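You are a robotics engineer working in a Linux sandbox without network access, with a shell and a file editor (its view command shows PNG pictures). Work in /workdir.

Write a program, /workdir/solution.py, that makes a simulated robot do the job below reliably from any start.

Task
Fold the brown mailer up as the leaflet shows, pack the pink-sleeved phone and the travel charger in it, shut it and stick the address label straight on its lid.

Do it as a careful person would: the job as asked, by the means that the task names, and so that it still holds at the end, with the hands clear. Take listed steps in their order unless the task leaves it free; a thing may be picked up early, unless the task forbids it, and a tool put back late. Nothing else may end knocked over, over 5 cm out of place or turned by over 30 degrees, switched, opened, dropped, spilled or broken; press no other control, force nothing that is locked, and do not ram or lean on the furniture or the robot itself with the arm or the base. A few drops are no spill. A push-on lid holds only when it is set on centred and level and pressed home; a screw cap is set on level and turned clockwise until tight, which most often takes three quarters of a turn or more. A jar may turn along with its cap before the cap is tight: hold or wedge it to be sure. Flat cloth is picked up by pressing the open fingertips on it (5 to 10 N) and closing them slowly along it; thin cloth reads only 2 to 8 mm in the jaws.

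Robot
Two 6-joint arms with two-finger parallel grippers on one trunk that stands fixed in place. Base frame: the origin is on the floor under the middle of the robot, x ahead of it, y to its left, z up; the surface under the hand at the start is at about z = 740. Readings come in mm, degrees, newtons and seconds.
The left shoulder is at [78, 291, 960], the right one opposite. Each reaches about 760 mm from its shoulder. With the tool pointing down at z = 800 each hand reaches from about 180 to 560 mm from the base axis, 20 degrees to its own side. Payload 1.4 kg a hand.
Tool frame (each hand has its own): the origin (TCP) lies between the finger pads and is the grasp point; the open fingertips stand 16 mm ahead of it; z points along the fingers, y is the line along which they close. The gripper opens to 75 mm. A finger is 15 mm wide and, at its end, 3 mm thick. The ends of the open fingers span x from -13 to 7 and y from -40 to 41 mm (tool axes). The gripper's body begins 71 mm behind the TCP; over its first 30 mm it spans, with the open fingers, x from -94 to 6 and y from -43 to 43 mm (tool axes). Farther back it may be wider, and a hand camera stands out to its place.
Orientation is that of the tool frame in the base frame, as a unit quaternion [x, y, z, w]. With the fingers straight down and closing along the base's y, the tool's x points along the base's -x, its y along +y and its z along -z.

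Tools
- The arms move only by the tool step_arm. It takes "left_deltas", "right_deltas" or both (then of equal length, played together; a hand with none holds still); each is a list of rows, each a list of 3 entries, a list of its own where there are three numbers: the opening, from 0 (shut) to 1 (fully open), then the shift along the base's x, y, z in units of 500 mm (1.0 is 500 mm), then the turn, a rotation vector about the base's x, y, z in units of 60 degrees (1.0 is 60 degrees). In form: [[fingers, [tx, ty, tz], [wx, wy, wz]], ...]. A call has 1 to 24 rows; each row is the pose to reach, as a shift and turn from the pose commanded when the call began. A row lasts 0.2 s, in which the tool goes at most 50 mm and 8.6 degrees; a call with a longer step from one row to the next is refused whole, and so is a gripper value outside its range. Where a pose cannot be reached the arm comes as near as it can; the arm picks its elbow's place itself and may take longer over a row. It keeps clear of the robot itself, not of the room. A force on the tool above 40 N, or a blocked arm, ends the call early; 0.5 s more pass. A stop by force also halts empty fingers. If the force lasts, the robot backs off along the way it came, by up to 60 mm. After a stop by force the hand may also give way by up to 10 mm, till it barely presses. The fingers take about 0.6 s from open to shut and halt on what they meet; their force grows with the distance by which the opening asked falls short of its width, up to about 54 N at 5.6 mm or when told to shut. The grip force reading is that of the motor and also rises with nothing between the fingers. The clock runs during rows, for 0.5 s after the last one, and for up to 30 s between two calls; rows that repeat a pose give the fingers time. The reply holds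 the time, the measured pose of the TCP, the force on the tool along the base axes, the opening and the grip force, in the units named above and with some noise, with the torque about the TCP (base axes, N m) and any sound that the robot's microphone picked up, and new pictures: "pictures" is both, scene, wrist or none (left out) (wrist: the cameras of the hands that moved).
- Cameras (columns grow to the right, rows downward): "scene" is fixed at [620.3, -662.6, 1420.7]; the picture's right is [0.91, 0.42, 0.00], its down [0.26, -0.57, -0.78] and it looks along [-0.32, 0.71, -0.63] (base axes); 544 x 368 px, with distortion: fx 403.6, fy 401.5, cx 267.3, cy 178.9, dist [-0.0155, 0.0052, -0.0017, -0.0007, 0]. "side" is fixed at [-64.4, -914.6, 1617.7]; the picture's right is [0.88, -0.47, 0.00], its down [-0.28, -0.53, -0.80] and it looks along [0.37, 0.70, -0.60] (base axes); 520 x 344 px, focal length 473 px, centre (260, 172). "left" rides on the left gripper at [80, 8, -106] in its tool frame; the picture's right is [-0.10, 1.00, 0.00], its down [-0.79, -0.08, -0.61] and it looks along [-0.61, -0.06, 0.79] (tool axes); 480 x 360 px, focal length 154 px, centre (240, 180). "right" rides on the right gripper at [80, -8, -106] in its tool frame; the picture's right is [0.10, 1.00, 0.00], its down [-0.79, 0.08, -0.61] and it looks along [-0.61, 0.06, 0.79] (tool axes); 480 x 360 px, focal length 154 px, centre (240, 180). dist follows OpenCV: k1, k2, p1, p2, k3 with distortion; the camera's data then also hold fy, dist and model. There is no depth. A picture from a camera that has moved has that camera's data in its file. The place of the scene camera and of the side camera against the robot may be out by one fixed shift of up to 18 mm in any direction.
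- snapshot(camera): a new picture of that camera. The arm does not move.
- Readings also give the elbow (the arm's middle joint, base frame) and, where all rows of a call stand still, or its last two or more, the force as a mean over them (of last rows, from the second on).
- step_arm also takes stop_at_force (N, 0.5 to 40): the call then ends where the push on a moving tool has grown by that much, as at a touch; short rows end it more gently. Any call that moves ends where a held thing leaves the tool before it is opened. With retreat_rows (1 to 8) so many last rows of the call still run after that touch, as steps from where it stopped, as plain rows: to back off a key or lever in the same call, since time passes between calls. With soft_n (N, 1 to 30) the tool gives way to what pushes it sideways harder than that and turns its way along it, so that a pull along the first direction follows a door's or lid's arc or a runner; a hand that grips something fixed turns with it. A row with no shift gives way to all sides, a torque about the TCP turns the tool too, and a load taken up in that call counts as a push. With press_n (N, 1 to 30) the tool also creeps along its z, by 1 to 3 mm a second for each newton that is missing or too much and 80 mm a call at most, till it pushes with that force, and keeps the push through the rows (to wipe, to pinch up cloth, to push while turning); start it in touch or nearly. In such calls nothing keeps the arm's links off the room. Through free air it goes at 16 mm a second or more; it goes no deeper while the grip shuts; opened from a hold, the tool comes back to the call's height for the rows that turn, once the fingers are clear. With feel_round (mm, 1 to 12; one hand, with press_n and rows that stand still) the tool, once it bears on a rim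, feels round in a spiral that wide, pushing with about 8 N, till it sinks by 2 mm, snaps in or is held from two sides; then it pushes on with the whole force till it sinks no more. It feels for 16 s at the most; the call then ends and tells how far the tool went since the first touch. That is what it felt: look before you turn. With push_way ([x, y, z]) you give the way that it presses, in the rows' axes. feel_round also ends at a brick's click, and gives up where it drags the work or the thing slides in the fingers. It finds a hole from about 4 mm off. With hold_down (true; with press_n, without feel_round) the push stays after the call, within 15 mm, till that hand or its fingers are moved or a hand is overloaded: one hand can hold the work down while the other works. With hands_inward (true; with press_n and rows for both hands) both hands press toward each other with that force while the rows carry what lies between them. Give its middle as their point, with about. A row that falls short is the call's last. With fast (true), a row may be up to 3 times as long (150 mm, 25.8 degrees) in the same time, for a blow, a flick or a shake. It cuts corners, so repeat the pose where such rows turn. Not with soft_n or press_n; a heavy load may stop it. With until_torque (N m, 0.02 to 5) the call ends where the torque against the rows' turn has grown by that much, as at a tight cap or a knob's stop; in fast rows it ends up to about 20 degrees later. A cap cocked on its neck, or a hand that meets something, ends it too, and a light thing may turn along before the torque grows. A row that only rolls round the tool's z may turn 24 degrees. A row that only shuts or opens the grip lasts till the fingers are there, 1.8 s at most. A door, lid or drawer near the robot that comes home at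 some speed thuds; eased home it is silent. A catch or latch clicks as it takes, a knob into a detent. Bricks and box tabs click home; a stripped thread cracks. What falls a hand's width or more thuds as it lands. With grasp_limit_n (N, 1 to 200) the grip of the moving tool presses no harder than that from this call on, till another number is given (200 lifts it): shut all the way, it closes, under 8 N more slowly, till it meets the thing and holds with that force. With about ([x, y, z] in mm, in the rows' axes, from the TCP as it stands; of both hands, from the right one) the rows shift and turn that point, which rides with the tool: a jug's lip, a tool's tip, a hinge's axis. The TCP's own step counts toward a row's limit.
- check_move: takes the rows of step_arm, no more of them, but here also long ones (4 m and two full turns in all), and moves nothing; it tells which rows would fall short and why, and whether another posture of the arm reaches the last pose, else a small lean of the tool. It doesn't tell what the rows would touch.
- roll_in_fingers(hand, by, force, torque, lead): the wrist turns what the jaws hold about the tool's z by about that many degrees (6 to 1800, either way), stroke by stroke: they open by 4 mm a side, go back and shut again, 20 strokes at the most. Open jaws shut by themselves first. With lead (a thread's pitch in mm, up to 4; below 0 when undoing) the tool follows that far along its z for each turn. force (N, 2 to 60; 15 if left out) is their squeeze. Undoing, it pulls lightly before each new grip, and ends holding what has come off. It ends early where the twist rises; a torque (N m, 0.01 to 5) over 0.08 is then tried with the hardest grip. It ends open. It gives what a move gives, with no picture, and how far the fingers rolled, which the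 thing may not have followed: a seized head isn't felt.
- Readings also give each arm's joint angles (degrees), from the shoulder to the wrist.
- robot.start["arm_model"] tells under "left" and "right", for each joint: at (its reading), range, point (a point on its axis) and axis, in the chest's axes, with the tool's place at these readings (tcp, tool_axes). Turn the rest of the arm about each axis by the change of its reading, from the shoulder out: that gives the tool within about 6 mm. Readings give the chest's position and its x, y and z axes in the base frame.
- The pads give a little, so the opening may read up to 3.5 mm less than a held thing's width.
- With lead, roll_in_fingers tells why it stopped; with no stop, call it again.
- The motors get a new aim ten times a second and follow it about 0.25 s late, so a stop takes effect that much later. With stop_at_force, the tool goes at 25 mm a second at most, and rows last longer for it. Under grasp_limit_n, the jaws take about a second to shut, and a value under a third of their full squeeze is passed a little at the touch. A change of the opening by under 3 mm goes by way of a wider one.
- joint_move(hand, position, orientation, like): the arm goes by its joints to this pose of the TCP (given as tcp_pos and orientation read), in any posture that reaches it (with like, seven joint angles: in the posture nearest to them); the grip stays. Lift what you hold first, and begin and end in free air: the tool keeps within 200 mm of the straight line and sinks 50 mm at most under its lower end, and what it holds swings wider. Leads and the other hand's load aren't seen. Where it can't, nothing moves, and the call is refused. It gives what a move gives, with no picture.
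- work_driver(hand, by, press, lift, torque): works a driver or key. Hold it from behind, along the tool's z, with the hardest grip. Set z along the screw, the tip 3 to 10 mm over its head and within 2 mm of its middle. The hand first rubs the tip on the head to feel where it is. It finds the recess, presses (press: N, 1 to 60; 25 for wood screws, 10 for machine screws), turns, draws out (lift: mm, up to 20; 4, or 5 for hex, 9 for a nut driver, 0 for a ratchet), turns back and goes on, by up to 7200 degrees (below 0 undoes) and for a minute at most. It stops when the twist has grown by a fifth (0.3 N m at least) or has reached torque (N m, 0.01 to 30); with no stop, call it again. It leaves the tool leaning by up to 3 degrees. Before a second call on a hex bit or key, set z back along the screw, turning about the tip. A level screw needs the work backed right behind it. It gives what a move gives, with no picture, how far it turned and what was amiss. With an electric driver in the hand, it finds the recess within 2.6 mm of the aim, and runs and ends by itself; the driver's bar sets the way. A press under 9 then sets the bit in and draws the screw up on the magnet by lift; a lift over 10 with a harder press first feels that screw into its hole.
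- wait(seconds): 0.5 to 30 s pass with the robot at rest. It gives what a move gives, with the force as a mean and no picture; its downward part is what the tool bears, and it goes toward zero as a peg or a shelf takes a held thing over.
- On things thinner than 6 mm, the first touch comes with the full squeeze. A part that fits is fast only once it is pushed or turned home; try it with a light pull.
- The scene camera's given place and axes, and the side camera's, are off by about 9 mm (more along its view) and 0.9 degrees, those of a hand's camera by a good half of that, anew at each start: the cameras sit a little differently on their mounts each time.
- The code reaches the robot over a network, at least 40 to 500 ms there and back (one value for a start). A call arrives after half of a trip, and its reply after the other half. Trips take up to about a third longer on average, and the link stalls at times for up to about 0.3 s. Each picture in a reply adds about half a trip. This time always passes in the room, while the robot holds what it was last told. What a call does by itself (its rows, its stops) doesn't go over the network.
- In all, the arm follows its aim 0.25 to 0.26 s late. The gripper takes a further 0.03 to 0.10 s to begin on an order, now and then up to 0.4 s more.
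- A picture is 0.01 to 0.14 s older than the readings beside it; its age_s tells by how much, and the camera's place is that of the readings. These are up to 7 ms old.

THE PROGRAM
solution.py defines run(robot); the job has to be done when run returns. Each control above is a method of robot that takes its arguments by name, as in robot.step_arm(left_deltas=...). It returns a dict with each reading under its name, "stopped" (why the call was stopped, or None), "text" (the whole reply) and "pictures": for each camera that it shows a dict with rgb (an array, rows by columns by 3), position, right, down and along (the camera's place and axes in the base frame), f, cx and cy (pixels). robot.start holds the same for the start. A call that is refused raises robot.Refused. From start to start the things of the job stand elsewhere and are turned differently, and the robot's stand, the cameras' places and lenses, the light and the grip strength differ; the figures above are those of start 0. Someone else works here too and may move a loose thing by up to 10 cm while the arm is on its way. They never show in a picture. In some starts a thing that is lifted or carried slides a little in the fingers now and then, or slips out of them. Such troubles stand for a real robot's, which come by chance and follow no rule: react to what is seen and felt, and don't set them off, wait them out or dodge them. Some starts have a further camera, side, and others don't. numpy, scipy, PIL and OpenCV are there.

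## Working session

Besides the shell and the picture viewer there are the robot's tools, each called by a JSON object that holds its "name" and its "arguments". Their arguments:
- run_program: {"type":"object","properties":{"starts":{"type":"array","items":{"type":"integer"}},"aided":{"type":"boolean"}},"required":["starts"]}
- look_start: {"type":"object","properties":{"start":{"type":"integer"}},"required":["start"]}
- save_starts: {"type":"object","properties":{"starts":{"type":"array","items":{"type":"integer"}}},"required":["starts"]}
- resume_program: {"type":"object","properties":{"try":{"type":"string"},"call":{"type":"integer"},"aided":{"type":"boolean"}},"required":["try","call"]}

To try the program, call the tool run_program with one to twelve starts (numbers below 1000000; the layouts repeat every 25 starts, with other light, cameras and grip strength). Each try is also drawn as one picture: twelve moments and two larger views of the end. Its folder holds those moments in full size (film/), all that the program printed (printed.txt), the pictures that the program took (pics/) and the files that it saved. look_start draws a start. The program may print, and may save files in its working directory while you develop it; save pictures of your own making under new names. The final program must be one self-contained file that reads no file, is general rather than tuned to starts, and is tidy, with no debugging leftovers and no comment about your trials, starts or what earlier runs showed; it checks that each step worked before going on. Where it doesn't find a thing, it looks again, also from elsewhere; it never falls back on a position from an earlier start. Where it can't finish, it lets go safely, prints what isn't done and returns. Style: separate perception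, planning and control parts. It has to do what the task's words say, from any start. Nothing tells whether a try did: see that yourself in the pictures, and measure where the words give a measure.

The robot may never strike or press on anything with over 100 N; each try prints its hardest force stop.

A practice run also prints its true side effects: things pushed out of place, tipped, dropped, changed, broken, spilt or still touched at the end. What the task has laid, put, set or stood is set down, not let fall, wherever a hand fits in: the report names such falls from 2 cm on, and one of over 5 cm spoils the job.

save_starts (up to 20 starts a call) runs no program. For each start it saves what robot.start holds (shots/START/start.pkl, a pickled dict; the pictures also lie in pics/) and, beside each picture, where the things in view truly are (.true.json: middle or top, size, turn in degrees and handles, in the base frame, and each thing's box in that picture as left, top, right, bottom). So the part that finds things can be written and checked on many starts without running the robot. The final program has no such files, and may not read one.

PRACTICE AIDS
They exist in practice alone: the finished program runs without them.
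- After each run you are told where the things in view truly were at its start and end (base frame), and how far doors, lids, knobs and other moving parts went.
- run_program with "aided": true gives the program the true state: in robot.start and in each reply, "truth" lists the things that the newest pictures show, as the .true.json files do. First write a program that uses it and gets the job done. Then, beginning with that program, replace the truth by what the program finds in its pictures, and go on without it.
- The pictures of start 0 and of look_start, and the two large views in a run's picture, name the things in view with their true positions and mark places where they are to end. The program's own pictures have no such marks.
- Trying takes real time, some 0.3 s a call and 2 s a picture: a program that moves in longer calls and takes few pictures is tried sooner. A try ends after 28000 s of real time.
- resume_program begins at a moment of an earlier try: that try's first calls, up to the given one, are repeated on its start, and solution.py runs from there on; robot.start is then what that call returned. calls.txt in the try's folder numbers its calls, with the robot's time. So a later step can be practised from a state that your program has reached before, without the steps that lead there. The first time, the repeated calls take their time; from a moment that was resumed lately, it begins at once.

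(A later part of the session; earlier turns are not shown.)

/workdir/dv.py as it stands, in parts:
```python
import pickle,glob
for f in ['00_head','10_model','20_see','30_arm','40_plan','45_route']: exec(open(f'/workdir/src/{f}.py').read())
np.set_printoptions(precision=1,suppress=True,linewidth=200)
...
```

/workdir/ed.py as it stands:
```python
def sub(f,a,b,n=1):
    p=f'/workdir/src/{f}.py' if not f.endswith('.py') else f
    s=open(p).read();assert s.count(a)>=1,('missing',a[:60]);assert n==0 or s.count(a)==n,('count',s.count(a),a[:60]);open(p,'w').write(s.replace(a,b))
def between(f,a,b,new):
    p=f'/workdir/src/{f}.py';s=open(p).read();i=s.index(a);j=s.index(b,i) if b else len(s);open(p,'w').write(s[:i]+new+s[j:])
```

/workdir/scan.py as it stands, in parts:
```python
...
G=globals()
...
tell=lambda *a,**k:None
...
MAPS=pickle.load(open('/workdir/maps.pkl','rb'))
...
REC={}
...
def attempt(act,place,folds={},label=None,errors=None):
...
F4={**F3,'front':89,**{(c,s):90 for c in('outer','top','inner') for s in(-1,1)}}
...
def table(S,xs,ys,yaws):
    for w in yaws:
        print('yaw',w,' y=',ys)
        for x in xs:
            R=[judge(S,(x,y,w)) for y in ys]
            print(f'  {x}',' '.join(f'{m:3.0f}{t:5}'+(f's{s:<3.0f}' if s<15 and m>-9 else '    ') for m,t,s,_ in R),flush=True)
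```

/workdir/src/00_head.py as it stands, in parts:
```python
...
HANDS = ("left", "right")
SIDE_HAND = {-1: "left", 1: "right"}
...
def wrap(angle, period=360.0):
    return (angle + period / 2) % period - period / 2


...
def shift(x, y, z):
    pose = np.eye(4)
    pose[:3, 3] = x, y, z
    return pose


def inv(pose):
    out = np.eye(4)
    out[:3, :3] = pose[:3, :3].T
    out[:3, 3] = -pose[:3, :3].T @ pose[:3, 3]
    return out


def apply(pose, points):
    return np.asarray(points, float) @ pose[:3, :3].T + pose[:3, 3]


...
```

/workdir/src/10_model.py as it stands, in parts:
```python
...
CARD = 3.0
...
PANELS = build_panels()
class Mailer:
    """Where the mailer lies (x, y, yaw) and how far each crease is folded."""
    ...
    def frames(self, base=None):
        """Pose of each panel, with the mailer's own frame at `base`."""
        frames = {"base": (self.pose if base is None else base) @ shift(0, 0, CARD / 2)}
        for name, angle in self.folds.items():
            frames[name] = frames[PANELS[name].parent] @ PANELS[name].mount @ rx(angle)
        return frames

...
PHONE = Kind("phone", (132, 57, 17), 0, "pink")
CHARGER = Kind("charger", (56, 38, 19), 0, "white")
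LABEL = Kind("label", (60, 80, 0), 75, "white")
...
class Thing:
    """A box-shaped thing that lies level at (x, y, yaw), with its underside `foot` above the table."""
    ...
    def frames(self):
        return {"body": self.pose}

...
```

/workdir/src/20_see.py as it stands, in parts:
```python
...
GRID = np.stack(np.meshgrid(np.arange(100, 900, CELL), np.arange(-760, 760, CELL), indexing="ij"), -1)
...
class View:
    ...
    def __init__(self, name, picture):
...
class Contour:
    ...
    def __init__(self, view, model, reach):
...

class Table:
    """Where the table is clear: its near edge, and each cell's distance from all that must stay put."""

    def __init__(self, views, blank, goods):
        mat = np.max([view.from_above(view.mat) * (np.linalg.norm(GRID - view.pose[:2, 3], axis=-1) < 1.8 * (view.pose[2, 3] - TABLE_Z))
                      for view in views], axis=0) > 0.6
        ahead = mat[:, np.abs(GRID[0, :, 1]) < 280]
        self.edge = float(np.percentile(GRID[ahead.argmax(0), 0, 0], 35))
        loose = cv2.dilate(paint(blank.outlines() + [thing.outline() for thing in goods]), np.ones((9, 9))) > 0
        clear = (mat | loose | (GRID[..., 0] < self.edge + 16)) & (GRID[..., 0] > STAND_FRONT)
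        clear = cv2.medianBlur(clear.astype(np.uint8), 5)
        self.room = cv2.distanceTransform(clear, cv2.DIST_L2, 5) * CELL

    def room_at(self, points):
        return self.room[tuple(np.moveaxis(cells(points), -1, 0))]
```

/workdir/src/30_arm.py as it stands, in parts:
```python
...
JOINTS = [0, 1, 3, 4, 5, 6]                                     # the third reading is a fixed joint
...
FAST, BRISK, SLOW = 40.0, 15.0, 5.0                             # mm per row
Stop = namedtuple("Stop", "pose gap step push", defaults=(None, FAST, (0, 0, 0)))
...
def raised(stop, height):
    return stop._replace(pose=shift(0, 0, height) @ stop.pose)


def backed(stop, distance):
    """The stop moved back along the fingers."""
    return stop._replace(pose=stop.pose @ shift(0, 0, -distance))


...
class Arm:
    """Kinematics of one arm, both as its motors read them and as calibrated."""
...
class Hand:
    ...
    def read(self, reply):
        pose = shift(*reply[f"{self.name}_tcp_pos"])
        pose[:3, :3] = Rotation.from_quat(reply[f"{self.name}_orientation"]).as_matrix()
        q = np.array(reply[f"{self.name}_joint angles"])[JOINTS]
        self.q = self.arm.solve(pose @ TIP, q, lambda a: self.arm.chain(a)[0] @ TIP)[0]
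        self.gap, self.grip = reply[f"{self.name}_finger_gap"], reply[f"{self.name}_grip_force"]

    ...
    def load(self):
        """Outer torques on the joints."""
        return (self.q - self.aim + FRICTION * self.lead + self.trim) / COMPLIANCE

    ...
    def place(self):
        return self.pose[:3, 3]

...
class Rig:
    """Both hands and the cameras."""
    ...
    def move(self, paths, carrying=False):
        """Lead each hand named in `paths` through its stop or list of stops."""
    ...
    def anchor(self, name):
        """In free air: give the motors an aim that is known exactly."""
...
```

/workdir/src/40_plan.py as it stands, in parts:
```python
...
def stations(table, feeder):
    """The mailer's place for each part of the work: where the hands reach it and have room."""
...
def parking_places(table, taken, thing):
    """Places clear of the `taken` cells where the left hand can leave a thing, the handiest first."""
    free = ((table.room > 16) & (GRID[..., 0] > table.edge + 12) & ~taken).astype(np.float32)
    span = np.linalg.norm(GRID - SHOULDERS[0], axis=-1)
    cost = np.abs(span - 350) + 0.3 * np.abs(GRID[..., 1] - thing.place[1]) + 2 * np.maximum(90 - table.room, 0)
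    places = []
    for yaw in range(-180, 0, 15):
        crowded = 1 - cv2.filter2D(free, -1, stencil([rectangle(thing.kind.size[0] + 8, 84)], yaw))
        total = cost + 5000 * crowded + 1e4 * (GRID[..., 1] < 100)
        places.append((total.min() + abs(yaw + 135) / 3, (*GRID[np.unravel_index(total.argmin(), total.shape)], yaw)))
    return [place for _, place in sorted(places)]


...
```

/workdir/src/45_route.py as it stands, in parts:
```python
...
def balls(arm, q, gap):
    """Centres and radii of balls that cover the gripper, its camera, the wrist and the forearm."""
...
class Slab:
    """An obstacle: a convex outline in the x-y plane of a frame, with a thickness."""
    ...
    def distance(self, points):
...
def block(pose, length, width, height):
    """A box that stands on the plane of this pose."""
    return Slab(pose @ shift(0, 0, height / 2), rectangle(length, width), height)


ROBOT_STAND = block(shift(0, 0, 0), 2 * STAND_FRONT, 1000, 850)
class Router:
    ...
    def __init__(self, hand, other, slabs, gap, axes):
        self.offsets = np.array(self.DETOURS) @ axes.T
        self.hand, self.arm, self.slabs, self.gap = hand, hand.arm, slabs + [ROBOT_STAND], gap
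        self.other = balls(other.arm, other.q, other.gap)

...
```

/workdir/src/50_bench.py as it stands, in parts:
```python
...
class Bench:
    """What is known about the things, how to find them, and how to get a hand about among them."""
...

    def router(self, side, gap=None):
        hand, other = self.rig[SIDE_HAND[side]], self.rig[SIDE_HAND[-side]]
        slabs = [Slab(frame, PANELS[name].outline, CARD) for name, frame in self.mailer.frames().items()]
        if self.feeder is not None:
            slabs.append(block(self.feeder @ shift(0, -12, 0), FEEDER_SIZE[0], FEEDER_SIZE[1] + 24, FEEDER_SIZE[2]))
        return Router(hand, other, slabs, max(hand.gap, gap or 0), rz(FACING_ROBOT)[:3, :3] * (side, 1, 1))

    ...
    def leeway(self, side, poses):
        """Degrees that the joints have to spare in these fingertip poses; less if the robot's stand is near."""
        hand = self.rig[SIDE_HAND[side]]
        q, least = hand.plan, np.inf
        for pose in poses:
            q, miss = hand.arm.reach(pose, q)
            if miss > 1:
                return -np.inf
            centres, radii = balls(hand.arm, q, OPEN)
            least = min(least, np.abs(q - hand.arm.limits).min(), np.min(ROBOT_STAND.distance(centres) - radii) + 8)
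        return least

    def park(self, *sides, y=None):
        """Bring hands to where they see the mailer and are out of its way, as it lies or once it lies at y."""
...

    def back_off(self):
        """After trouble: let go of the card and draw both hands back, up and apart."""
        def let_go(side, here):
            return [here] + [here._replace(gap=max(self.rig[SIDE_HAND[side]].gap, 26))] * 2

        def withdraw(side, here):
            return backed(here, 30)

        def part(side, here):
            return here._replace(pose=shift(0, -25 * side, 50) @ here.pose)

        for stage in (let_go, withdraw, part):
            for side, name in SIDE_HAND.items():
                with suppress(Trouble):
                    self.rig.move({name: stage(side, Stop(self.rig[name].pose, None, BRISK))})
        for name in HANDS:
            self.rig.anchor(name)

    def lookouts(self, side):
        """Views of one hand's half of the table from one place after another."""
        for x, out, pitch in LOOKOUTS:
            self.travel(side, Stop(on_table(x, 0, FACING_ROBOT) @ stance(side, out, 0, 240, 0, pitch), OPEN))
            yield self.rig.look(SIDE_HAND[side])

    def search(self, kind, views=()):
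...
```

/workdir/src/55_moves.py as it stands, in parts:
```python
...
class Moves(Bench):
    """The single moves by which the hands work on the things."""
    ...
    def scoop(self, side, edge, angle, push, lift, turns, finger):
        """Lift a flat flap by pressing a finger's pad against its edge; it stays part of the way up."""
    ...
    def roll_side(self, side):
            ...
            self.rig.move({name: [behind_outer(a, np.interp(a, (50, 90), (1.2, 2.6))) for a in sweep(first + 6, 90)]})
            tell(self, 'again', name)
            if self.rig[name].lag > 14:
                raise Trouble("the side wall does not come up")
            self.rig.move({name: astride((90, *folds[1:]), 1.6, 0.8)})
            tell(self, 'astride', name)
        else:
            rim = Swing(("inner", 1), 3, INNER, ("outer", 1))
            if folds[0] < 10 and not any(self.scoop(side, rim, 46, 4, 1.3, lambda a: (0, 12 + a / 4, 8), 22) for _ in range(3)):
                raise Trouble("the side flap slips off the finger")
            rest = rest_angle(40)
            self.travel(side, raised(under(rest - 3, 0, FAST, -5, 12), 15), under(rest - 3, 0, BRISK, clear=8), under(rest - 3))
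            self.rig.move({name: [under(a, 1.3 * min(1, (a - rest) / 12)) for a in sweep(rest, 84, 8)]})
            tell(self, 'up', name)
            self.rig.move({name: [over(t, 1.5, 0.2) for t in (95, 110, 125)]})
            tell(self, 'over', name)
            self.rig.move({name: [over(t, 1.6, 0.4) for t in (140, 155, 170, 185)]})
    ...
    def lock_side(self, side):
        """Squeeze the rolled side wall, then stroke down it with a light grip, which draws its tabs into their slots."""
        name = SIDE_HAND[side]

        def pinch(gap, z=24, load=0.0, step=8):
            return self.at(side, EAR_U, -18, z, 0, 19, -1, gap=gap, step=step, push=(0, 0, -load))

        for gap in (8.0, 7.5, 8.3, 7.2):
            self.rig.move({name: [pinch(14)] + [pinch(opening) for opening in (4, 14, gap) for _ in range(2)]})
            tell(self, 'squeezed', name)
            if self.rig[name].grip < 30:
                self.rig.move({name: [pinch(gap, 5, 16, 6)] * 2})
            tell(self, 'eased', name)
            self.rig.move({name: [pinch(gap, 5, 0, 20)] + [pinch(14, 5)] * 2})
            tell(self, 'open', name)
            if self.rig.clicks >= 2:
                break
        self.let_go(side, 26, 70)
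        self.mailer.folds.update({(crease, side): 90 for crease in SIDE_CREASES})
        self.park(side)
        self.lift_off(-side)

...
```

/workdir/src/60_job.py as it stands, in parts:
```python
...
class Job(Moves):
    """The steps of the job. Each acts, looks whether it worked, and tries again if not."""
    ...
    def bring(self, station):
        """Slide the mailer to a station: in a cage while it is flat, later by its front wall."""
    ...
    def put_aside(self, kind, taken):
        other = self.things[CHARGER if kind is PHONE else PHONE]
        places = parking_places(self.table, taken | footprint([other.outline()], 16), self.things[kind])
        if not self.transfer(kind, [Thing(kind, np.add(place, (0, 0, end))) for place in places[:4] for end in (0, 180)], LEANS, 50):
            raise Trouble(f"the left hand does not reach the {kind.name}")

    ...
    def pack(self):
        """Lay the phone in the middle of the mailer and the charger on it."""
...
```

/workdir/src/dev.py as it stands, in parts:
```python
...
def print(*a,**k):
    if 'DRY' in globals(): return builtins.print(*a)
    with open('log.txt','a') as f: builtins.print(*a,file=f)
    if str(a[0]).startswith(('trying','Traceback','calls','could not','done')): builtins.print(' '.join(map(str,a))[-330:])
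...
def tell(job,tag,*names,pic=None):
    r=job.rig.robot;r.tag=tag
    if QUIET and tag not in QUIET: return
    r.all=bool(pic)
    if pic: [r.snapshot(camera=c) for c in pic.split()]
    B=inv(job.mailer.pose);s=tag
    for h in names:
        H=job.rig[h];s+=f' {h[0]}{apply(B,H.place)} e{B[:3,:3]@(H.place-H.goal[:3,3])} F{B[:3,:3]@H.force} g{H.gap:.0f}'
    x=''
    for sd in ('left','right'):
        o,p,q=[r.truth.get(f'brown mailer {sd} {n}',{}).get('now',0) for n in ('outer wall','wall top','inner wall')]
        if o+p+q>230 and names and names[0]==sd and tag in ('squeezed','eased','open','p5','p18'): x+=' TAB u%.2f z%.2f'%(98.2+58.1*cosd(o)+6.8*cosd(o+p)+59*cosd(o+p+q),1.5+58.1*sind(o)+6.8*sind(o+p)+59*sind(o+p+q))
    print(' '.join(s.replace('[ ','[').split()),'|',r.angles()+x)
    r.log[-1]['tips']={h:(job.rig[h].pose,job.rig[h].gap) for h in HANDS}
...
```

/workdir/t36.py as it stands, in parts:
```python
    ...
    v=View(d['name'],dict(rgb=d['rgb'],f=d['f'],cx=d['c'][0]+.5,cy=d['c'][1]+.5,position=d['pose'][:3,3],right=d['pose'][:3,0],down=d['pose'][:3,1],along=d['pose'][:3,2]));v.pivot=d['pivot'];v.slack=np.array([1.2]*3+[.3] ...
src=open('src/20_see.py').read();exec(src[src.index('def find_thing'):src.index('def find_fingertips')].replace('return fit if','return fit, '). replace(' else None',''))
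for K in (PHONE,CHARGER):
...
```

View /workdir/v/a.png

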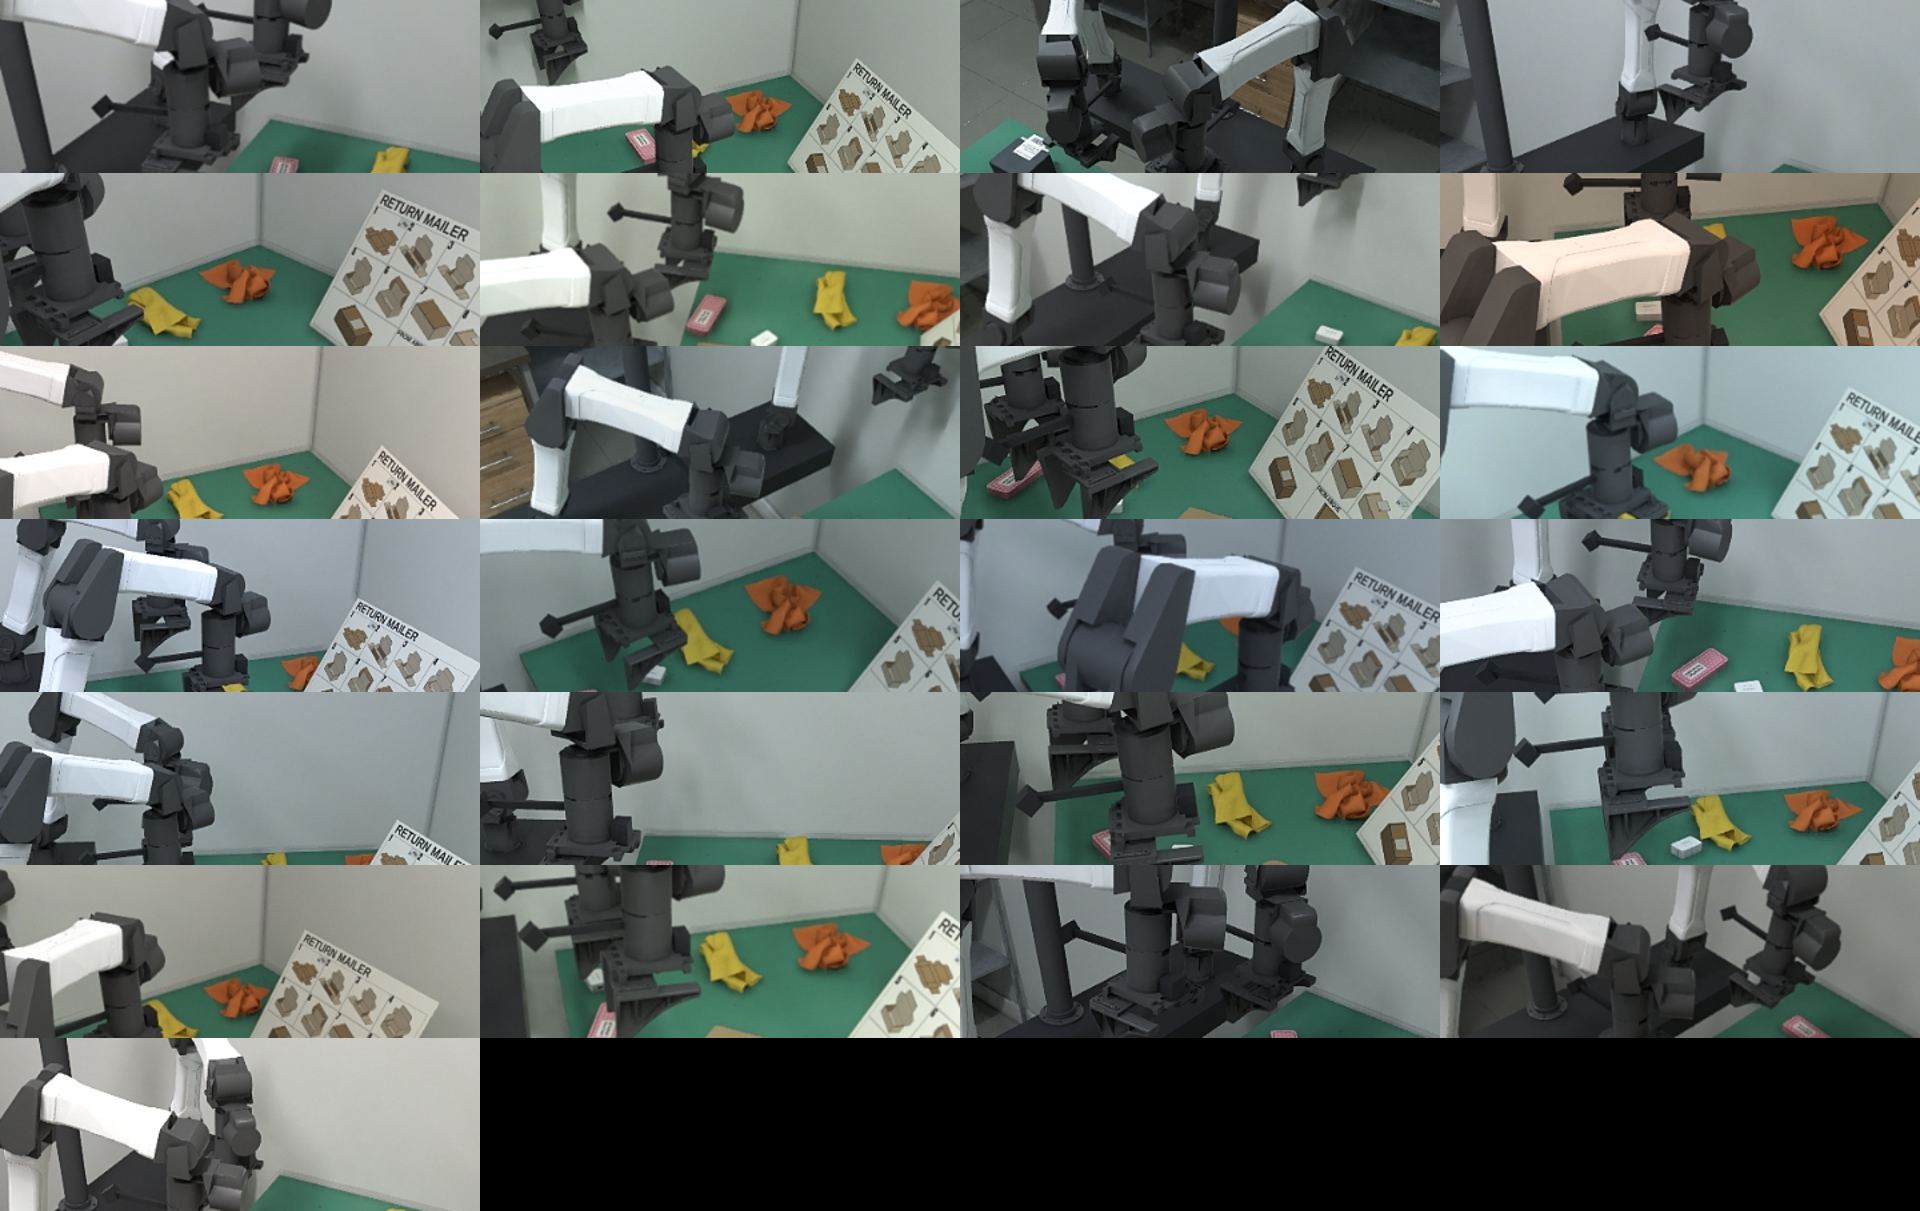

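```bash
cd /workdir && grep -l "leant\|hardest press" runs/0[78]*/log.txt; cat > t71.py <<'EOF'
exec(open('scan.py').read())
def left_edge(edge,room):
    rows=(GRID[:,0,0]>edge+40)&(GRID[:,0,0]<edge+140)
    mat=room[rows]>0
    return np.percentile(GRID[0,::-1,1][mat[:,::-1].argmax(1)],[10,50,90])
E={s:left_edge(*MAPS[s][:2]) for s in range(25)}
if len(sys.argv)<2:
    for s in E: print(s,MAPS[s][0],E[s],[ (g.place if hasattr(g,'place') else g) for g in MAPS[s][3]])
for run in sys.argv[1:]:
  for d in sorted(glob.glob(f'runs/{int(run):03d}_start*')):
    s=int(d.split('start')[1])%25
    try: L=pickle.load(open(d+'/log.pkl','rb'))
    except Exception: continue
    A=Arm('left',L[0]['o']);R=[]
    for e in L:
        if 'left_joint angles' in e['o']:
            q=np.array(e['o']['left_joint angles'])[JOINTS];c,r=balls(A,q,e['o']['left_finger_gap']);k=(c[:,1]+r).argmax();R.append((c[k,1]+r[k],e['n'],e['tag'],k))
    m=max(R);print(d[5:],'edge %.0f'%E[s][1],'max y %.0f'%m[0],m[1:],'spare %.0f'%(E[s][1]-m[0]))
EOF
python3 t71.py; python3 t71.py 77 78 79 81
```

```text
runs/077_start7/log.txt
runs/079_start22/log.txt
runs/081_start7/log.txt
0 180.0 [628. 628. 628.] ['phone', 'charger', 'label']
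1 228.0 [484. 484. 484.] ['phone', 'charger', 'label']
2 232.0 [632. 632. 632.] ['phone', 'charger', 'label']
3 280.0 [624. 624. 624.] ['phone', 'charger', 'label']
4 328.0 [524. 528. 532.] ['phone', 'charger', 'label']
5 332.0 [676. 680. 680.] ['phone', 'charger', 'label']
6 280.0 [525. 528. 528.] ['phone', 'charger', 'label']
7 180.0 [628. 628. 628.] ['phone', 'charger', 'label']
8 328.0 [576. 580. 580.] ['phone', 'charger', 'label']
9 228.0 [632. 632. 636.] ['phone', 'charger', 'label']
10 228.0 [528. 528. 528.] ['phone', 'charger', 'label']
11 328.0 [680. 680. 680.] ['phone', 'charger', 'label']
12 228.0 [476. 476. 476.] ['phone', 'charger', 'label']
13 232.0 [628. 628. 628.] ['phone', 'charger', 'label']
14 228.0 [524. 528. 528.] ['phone', 'charger', 'label']
15 280.0 [628. 628. 632.] ['phone', 'charger', 'label']
16 280.0 [580. 580. 584.] ['phone', 'charger', 'label']
17 280.0 [632. 632. 632.] ['phone', 'charger', 'label']
18 232.0 [476. 480. 480.] ['phone', 'charger', 'label']
19 184.0 [576. 576. 576.] ['phone', 'charger', 'label']
20 332.0 [532. 532. 532.] ['phone', 'charger', 'label']
21 232.0 [476. 476. 476.] ['phone', 'charger', 'label']
22 180.0 [576. 576. 576.] ['phone', 'charger', 'label']
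23 180.0 [680. 680. 680.] ['phone', 'charger', 'label']
24 232.0 [524. 528. 532.] ['phone', 'charger', 'label']
077_start10 edge 528 max y 429 (412, 'open', np.int64(27)) spare 99
077_start12 edge 476 max y 514 (435, 'grip', np.int64(25)) spare -38
077_start14 edge 528 max y 486 (309, 'grip', np.int64(25)) spare 42
077_start15 edge 628 max y 541 (337, 'carried', np.int64(15)) spare 87
077_start16 edge 580 max y 584 (381, 'set', np.int64(15)) spare -4
077_start17 edge 632 max y 528 (57, 'grip', np.int64(15)) spare 104
077_start18 edge 480 max y 438 (325, 'carried', np.int64(15)) spare 42
077_start19 edge 576 max y 501 (60, 'grip', np.int64(15)) spare 75
077_start3 edge 624 max y 587 (317, 'grip', np.int64(25)) spare 37
077_start7 edge 628 max y 656 (371, 'set', np.int64(15)) spare -28
077_start8 edge 580 max y 478 (59, 'set', np.int64(15)) spare 102
077_start9 edge 632 max y 595 (0, '', np.int64(27)) spare 37
078_start0 edge 628 max y 519 (65, 'grip', np.int64(15)) spare 109
078_start10 edge 528 max y 418 (54, 'grip', np.int64(15)) spare 110
078_start11 edge 680 max y 613 (56, 'grip', np.int64(27)) spare 67
078_start16 edge 580 max y 590 (72, 'grip', np.int64(27)) spare -10
078_start17 edge 632 max y 547 (57, 'grip', np.int64(15)) spare 85
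078_start19 edge 576 max y 500 (59, 'grip', np.int64(15)) spare 76
078_start20 edge 532 max y 525 (0, '', np.int64(27)) spare 7
078_start21 edge 476 max y 436 (59, 'set', np.int64(15)) spare 40
078_start22 edge 576 max y 591 (83, 'set', np.int64(27)) spare -15
078_start23 edge 680 max y 447 (238, 'lifted', np.int64(27)) spare 233
078_start24 edge 528 max y 531 (84, 'grip', np.int64(15)) spare -3
078_start8 edge 580 max y 484 (56, 'grip', np.int64(15)) spare 96
079_start0 edge 628 max y 526 (395, 'carried', np.int64(15)) spare 102
079_start11 edge 680 max y 614 (58, 'set', np.int64(27)) spare 66
079_start13 edge 628 max y 507 (324, 'grip', np.int64(25)) spare 121
079_start16 edge 580 max y 602 (435, 'set', np.int64(15)) spare -22
079_start2 edge 632 max y 462 (295, 'carried', np.int64(25)) spare 170
079_start20 edge 532 max y 525 (0, '', np.int64(27)) spare 7
079_start21 edge 476 max y 439 (308, 'carried', np.int64(15)) spare 37
079_start22 edge 576 max y 600 (383, 'grip', np.int64(27)) spare -24
079_start23 edge 680 max y 450 (242, 'lifted', np.int64(27)) spare 230
079_start24 edge 528 max y 534 (75, 'set', np.int64(15)) spare -6
079_start5 edge 680 max y 584 (92, 'grip', np.int64(27)) spare 96
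079_start8 edge 580 max y 493 (328, 'carried', np.int64(15)) spare 87
081_start0 edge 628 max y 519 (65, 'grip', np.int64(15)) spare 109
081_start1 edge 484 max y 469 (0, '', np.int64(15)) spare 15
081_start10 edge 528 max y 513 (332, 'carried', np.int64(15)) spare 15
081_start11 edge 680 max y 614 (349, 'carried', np.int64(27)) spare 66
081_start12 edge 476 max y 507 (128, 'set', np.int64(25)) spare -31
081_start23 edge 680 max y 549 (332, 'carried', np.int64(27)) spare 131
081_start24 edge 528 max y 545 (358, 'set', np.int64(15)) spare -17
081_start3 edge 624 max y 561 (321, 'carried', np.int64(25)) spare 63
081_start4 edge 528 max y 458 (340, 'grip', np.int64(25)) spare 70
081_start6 edge 528 max y 526 (0, '', np.int64(27)) spare 2
081_start7 edge 628 max y 664 (122, 'low', np.int64(27)) spare -36
081_start9 edge 632 max y 595 (0, '', np.int64(27)) spare 37
```

```bash
cd /workdir && grep -n "leant" runs/077_start7/log.txt runs/079_start22/log.txt | cut -c1-200 | head; grep -n "leant\|wall" runs/079_start22/printed.txt runs/081_start12/printed.txt runs/077_start12/printed.txt| head; python3 - <<'EOF'
import pickle,numpy as np
for s in range(25):
    d=pickle.load(open(f'/workdir/shots/{s}/start.pkl','rb'));print(s,np.round(d['left_tcp_pos']),np.round(d['right_tcp_pos']),end=' | ')
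EOF
grep -n "again phone\|again charger\|^grip\|^set\|found phone\|found charger" runs/081_start12/log.txt | cut -c1-150
```

```text
runs/077_start7/log.txt:150:  #375 step_arm the left forearm leant on something, up to 11 N
runs/079_start22/log.txt:164:  #384 step_arm the left forearm leant on something, up to 16 N
runs/081_start12/printed.txt:2:could not fold the side walls: the card did not stay folded in 2 tries
runs/081_start12/printed.txt:3:could not fold the side walls: the card did not stay folded in 2 tries
0 [ 286.  172. 1018.] [266. -61. 956.] | 1 [298. 406. 955.] [ 292. -265. 1004.] | 2 [292. 161. 992.] [323. -83. 956.] | 3 [ 281.  184. 1015.] [ 291. -414.  989.] | 4 [326. 223. 982.] [ 260.  -82. 1015.] | 5 [326. 223. 992.] [269. -37. 957.] | 6 [270. 456. 999.] [ 365. -219.  956.] | 7 [322. 231. 956.] [ 313. -114.  956.] | 8 [355. 171. 957.] [ 318. -102.  957.] | 9 [ 205.  510. 1017.] [268. -54. 976.] | 10 [309. 122. 956.] [ 315. -110.  992.] | 11 [353. 232. 956.] [ 296. -404.  954.] | 12 [317. 108. 988.] [ 352. -178.  956.] | 13 [ 326.  223. 1001.] [ 286. -422.  954.] | 14 [310. 123. 956.] [ 347. -186.  956.] | 15 [ 317.  235. 1003.] [263. -67. 993.] | 16 [307. 130. 957.] [ 313. -107.  956.] | 17 [ 278.  276. 1017.] [268. -52. 956.] | 18 [269.  50. 983.] [ 351. -175.  958.] | 19 [ 291.  163. 1004.] [ 264.  -69. 1010.] | 20 [272. 455. 955.] [ 309. -124. 1003.] | 21 [266.  59. 957.] [ 286. -172. 1001.] | 22 [304. 139. 956.] [ 257.  -96. 1019.] | 23 [309. 247. 982.] [270. -44. 956.] | 24 [269.  50. 957.] [ 322. -228.  979.] | 8:   found phone [351.8 244.8 -11.9] 80 1.64
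9:   found charger [412.2 143.6 -39.5] 80 1.47
13:   again phone [0.2 0.4 0.3] 80 1.0 1.0
14:grip l[290. 163.2 2.1] e[1.1 3.2 -3.9] F[0. 0.1 3. ] g56 | 508,-56,741 87 t0 
16:set l[381.1 98.7 7.8] e[-1.7 6.7 1.8] F[0.1 -0.6 -3. ] g56 | 
17:   again phone [-3.6  2.7 -0.1] 80 1.0 1.0
18:   again charger [ 1.3 -0.5 -1.1] 80 1.0 1.0
19:grip l[190.7 96.1 4.8] e[1.1 2. -3.2] F[0. 0.2 1.6] g37 | 
21:set l[438.4 170.9 5.2] e[-1.1 4.2 -2.8] F[0.1 0.1 -0.8] g37 | 
22:   again charger [-1.5  2.7  0.4] 75 0.94 0.94
39:   again phone [ 0.2  1.4 -0.1] 78 0.97 0.97
40:grip l[-114.9 308.8 4.9] e[0.4 -0.2 -1.1] F[-0.4 -0.1 0.3] g56 | 
42:set l[-125. 357.6 5.1] e[-5.7 -4.6 -0.9] F[0.4 0.4 -2.2] g56 | 
43:   again phone [-7.3  0.1 -0.2] 80 1.0 1.0
```

```bash
cd /workdir && cp -r src src_bak9 && cat ed.py && python3 - <<'EOF'
from ed import *
between('20_see','class Table:','    def __init__(self, views, blank, goods):','''class Table:
    """Where the table is clear: its near and left edges, and each cell's distance from all that must stay put."""

''')
sub('20_see','''        self.edge = float(np.percentile(GRID[ahead.argmax(0), 0, 0], 35))
''','''        self.edge = float(np.percentile(GRID[ahead.argmax(0), 0, 0], 35))
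        beside = mat[np.abs(GRID[:, 0, 0] - self.edge - 90) < 50, ::-1]
        self.left = float(np.median(GRID[0, ::-1, 1][beside.argmax(1)]))
''')
s=open('src/20_see.py').read();i=s.index('\n    def room_at');open('src/20_see.py','w').write(s[:i])
sub('50_bench','''    def router(self, side, gap=None):''','''    def furniture(self):
        """The robot's stand and the room's wall along the table's left edge."""
        return [ROBOT_STAND] + ([block(shift(500, self.table.left + 205, 0), 2000, 400, 2000)] if self.table else [])

    def router(self, side, gap=None):''')
sub('50_bench','''        slabs = [Slab(frame, PANELS[name].outline, CARD) for name, frame in self.mailer.frames().items()]
''','''        slabs = [Slab(frame, PANELS[name].outline, CARD) for name, frame in self.mailer.frames().items()] + self.furniture()
''')
sub('45_route','hand, hand.arm, slabs + [ROBOT_STAND], gap','hand, hand.arm, slabs, gap')
sub('50_bench',"less if the robot's stand is near.","less if furniture is near.")
sub('50_bench','''            least = min(least, np.abs(q - hand.arm.limits).min(), np.min(ROBOT_STAND.distance(centres) - radii) + 8)
''','''            room = min(np.min(slab.distance(centres) - radii) for slab in self.furniture())
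            least = min(least, np.abs(q - hand.arm.limits).min(), room + 8)
''')
sub('40_plan','''    cost = np.abs(span - 350) + 0.3 * np.abs(GRID[..., 1] - thing.place[1]) + 2 * np.maximum(90 - table.room, 0)
''','''    cost = (np.abs(span - 350) + 0.3 * np.abs(GRID[..., 1] - thing.place[1]) + 2 * np.maximum(90 - table.room, 0)
            + 3 * np.maximum(GRID[..., 1] + 130 - table.left, 0))
''')
sub('60_job','for place in places[:4] for end','for place in places[:8] for end')
between('50_bench','    def back_off(self):','    def lookouts(','''    def back_off(self):
        """After trouble: let go of the card and draw both hands back, up and apart.

        Fingers that press on the base go straight up, so as not to bend the walls round them.
        """
        def let_go(side, here):
            return [here] + [here._replace(gap=None if inside[side] else max(self.rig[SIDE_HAND[side]].gap, 26))] * 2

        def withdraw(side, here):
            return raised(here, 70) if inside[side] else backed(here, 30)

        def part(side, here):
            return here._replace(pose=shift(0, -25 * side, 50) @ here.pose)

        inside = {side: self.rig[name].gap < 1.2 and np.all(np.abs(apply(inv(self.mailer.pose), self.rig[name].place)) < (85, 45, 20))
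                  for side, name in SIDE_HAND.items()}
        for stage in (let_go, withdraw, part):
            for side, name in SIDE_HAND.items():
                with suppress(Trouble):
                    self.rig.move({name: stage(side, Stop(self.rig[name].pose, None, BRISK))})
        for name in HANDS:
            self.rig.anchor(name)

''')
sub('55_moves','''not any(self.scoop(side, rim, 46, 4, 1.3, lambda a: (0, 12 + a / 4, 8), 22) for _ in range(3)):''','''not any(self.scoop(side, rim, 46, push, 1.3, lambda a: (0, 12 + a / 4, 8), 22) for push in (4.4, 5.4, 6.4)):''')
between('55_moves','        for gap in (8.0, 7.5, 8.3, 7.2):','        self.let_go(side, 26, 70)','''        def grip_lightly(gaps):
            for gap in gaps:
                for opening in (17, gap):
                    self.rig.move({name: [pinch(opening)] * 3})
                tell(self, 'light', name)
                print('   grip', gap, hand.gap, hand.grip) #dev
                if hand.grip < 17 and hand.gap < 10:
                    return

        self.rig.move({name: [pinch(14)] + [pinch(4)] * 2})
        tell(self, 'squeezed', name)
        for gaps in 2 * [(8.0, 8.0, 8.4, 8.8), (7.6, 8.0, 8.4, 8.8), (7.2, 7.6, 8.0, 8.4)]:
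            grip_lightly(gaps)
            if hand.grip < 30:
                self.rig.move({name: [pinch(None, 5, 16, 6)] * 2})
                tell(self, 'eased', name)
                print('   grip', hand.gap, hand.grip) #dev
                self.rig.move({name: [pinch(None, 5, 0, 20)] + [pinch(14, 5)] * 2})
                tell(self, 'open', name)
            if self.rig.clicks >= 2:
                break
''')
sub('55_moves','''        """Squeeze the rolled side wall, then stroke down it with a light grip, which draws its tabs into their slots."""
        name = SIDE_HAND[side]
''','''        """Squeeze the rolled side wall, then stroke down it with a light grip, which draws its tabs into their slots."""
        name = SIDE_HAND[side]
        hand = self.rig[name]
''')
sub('dev',"in ('squeezed','eased','open','p5','p18')","in ('squeezed','light','eased','open','p5','p18')")
EOF
cat > t72.py <<'EOF'
# planning dry run per layout: first slide (with parking) and packing; prints the least room to the left wall
exec(open('scan.py').read())
print0=print
def left_edge(edge,room):
    rows=(GRID[:,0,0]>edge+40)&(GRID[:,0,0]<edge+140)
    return np.median(GRID[0,::-1,1][(room[rows]>0)[:,::-1].argmax(1)])
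G['print']=lambda *a,**k:None
Bench.inspect=lambda s,*a:s.park(-1,1);Job.look_again=lambda *a:True;Bench.search=lambda s,k,*a:s.things[k];Rig.look=lambda *a:None
_m=Rig.move
def mv(self,paths,**o):
    for name,s in paths.items():
        if name=='left':
            H=self[name]
            for q,g in H.rows([s] if isinstance(s,Stop) else s)[0][::2]:
                c,r=balls(H.arm,q,g);REC['wall']=min(REC['wall'],JOB.table.left-(c[:,1]+r).max())
    _m(self,paths,**o)
    if sys._getframe(1).f_code.co_name=='pick' and self['left'].gap==0: self['left'].gap=sys._getframe(1).f_locals['thing'].kind.size[1]
Rig.move=mv
_p=Moves.put
def put(self,thing,grasp,h): OUT.append('%s%s'%(thing.kind.name[0],thing.place));_p(self,thing,grasp,h)
Moves.put=put
Moves.shove=lambda self,cage,places:setattr(self.mailer,'place',np.array([*places[-1][:2],wrap(places[-1][2])]))
for s in map(int,sys.argv[1:] or range(25)):
    edge,room,blank,goods=MAPS[s];OUT=[];REC['wall']=999
    def act(job):
        T=object.__new__(Table);T.edge,T.room,T.left=edge,room.astype(np.float32),left_edge(edge,room);job.table=T
        job.things={k:Thing(k,goods[k.name]) for k in (PHONE,CHARGER,LABEL)}
        job.bring('front');OUT.append('|');job.mailer=Mailer(stations(T,job.feeder)['packing'],F4);job.pack()
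    r=attempt(act,blank,{},goods['label'])
    print0(s,'left %.0f wall %.0f'%(JOB.table.left,REC['wall']),*OUT,r,flush=True)
EOF
(python3 t72.py 0 1 2 3 4 5 6 7 8 9 10 11 12 > /tmp/a1 2>&1 &  python3 t72.py 13 14 15 16 17 18 19 20 21 22 23 24 > /tmp/a2 2>&1; wait); cat /tmp/a1 /tmp/a2 | sed 's/  */ /g' | cut -c1-250
```

```text
def sub(f,a,b,n=1):
    p=f'/workdir/src/{f}.py' if not f.endswith('.py') else f
    s=open(p).read();assert s.count(a)>=1,('missing',a[:60]);assert n==0 or s.count(a)==n,('count',s.count(a),a[:60]);open(p,'w').write(s.replace(a,b))
def between(f,a,b,new):
    p=f'/workdir/src/{f}.py';s=open(p).read();i=s.index(a);j=s.index(b,i) if b else len(s);open(p,'w').write(s[:i]+new+s[j:])
Traceback (most recent call last):
 File "/workdir/t72.py", line 29, in <module>
 r=attempt(act,blank,{},goods['label'])
 File "<string>", line 39, in attempt
 File "/workdir/src/50_bench.py", line 62, in park
 self.travel(side, Stop(pose))
 ~~~~~~~~~~~^^^^^^^^^^^^^^^^^^
 File "/workdir/src/50_bench.py", line 40, in travel
 self.rig.move({SIDE_HAND[side]: way + list(then)}, **options)
 ~~~~~~~~~~~~~^^^^^^^^^^^^^^^^^^^^^^^^^^^^^^^^^^^^^^^^^^^^^^^^
 File "/workdir/t72.py", line 15, in mv
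 c,r=balls(H.arm,q,g);REC['wall']=min(REC['wall'],JOB.table.left-(c[:,1]+r).max())
 ^^^^^^^^^^^^^^
AttributeError: 'NoneType' object has no attribute 'left'
Traceback (most recent call last):
 File "/workdir/t72.py", line 29, in <module>
 r=attempt(act,blank,{},goods['label'])
 File "<string>", line 39, in attempt
 File "/workdir/src/50_bench.py", line 62, in park
 self.travel(side, Stop(pose))
 ~~~~~~~~~~~^^^^^^^^^^^^^^^^^^
 File "/workdir/src/50_bench.py", line 40, in travel
 self.rig.move({SIDE_HAND[side]: way + list(then)}, **options)
 ~~~~~~~~~~~~~^^^^^^^^^^^^^^^^^^^^^^^^^^^^^^^^^^^^^^^^^^^^^^^^
 File "/workdir/t72.py", line 15, in mv
 c,r=balls(H.arm,q,g);REC['wall']=min(REC['wall'],JOB.table.left-(c[:,1]+r).max())
 ^^^^^^^^^^^^^^
AttributeError: 'NoneType' object has no attribute 'left'
```

```bash
cd /workdir && sed -i "s/if name=='left':/if name=='left' and JOB.table:/" t72.py && (python3 t72.py 0 1 2 3 4 5 6 7 8 9 10 11 12 > /tmp/a1 2>&1 &  python3 t72.py 13 14 15 16 17 18 19 20 21 22 23 24 > /tmp/a2 2>&1; wait); cat /tmp/a1 /tmp/a2 | sed 's/  */ /g' | cut -c1-250
```

```text
0 left 628 wall 100 p[404. 420. 45.] | p[399. 20. -65.] c[428. 252. 45.] c[399. 20. -65.] m[14 l3 mv 16] stand[-2 mv]
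1 left 484 wall 81 c[ 412. 296. -180.] | p[399. 20. -65.] c[399. 20. 115.] m[9 l3 mv 16] 
2 left 632 wall 140 | p[399. 20. -65.] c[399. 20. -65.] m[13 l3 mv 16] 
3 left 624 wall 9 c[ 420. 368. -135.] | p[399. 20. -65.] c[399. 20. 115.] m[15 l3 mv 16] lack 4
4 left 528 wall 24 | p[399. 20. -65.] c[399. 20. -65.] m[10 l5 mv 16] 
5 left 680 wall 122 p[392. 444. -90.] | p[399. 20. -65.] c[399. 20. 115.] m[9 l5 mv 16] lack 9
6 left 528 wall 24 p[ 408. 396. -135.] | p[399. 20. 115.] c[399. 20. -65.] m[13 l3 mv 16] 
7 left 628 wall 23 p[372. 480. 45.] c[264. 496. 45.] | p[399. 20. -65.] c[399. 20. -65.] m[12 l3 mv 16] stand[12 mv]
8 left 580 wall 125 p[424. 344. 0.] | p[399. 20. -65.] c[399. 20. -65.] m[13 l3 mv 16] 
9 left 632 wall 118 p[424. 400. -90.] | p[399. 20. -65.] c[399. 20. -65.] m[14 l3 mv 16] 
10 left 528 wall 16 c[428. 320. 45.] | p[399. 20. 115.] c[399. 20. -65.] m[13 l3 mv 16] 
11 left 680 wall 58 p[384. 504. -90.] c[484. 460. 45.] | p[399. 20. 115.] c[399. 20. -65.] m[12 l3 mv 16] lack 13
12 left 476 wall 36 p[ 424. 332. -135.] c[ 304. 284. -135.] | p[399. 20. 115.] c[399. 20. 115.] m[13 l3 mv 16] 
13 left 628 wall 122 | p[399. 20. 115.] c[399. 20. 115.] m[13 l3 mv 16] 
14 left 528 wall 40 c[428. 308. 45.] | p[399. 20. -65.] c[399. 20. -65.] m[13 l3 mv 16] 
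15 left 628 wall 66 p[ 388. 456. -135.] | p[399. 20. 115.] c[399. 20. 115.] m[13 l3 mv 16] lack 8
16 left 580 wall 69 p[ 408. 404. -135.] c[ 488. 360. -135.] | p[399. 20. 115.] c[399. 20. 115.] m[13 l3 mv 16] 
17 left 632 wall 25 p[388. 456. 45.] c[344. 520. -45.] | p[399. 20. -65.] c[399. 20. -65.] m[14 l3 mv 16] 
18 left 480 wall 40 p[ 424. 332. -135.] c[304. 284. 45.] | p[399. 20. 115.] c[399. 20. -65.] m[13 l3 mv 16] 
19 left 576 wall 52 p[404. 416. 45.] | p[399. 20. -65.] c[399. 20. -65.] m[12 l5 mv 16] 
20 left 532 wall 85 p[428. 340. 45.] | p[399. 20. -65.] c[399. 20. 115.] m[13 l3 mv 16] 
21 left 476 wall 36 p[424. 332. 45.] | p[399. 20. -65.] c[399. 20. -65.] m[13 l3 mv 16] 
22 left 576 wall 26 p[404. 412. 45.] c[ 312. 444. -135.] | p[399. 20. -65.] c[399. 20. 115.] m[13 l3 mv 16] 
23 left 680 wall 129 | p[399. 20. 115.] c[399. 20. -65.] m[12 l3 mv 16] stand[15 mv]
24 left 528 wall 26 p[ 424. 352. -135.] c[ 344. 396. -135.] | p[399. 20. 115.] c[399. 20. 115.] m[13 l3 mv 16] 
```

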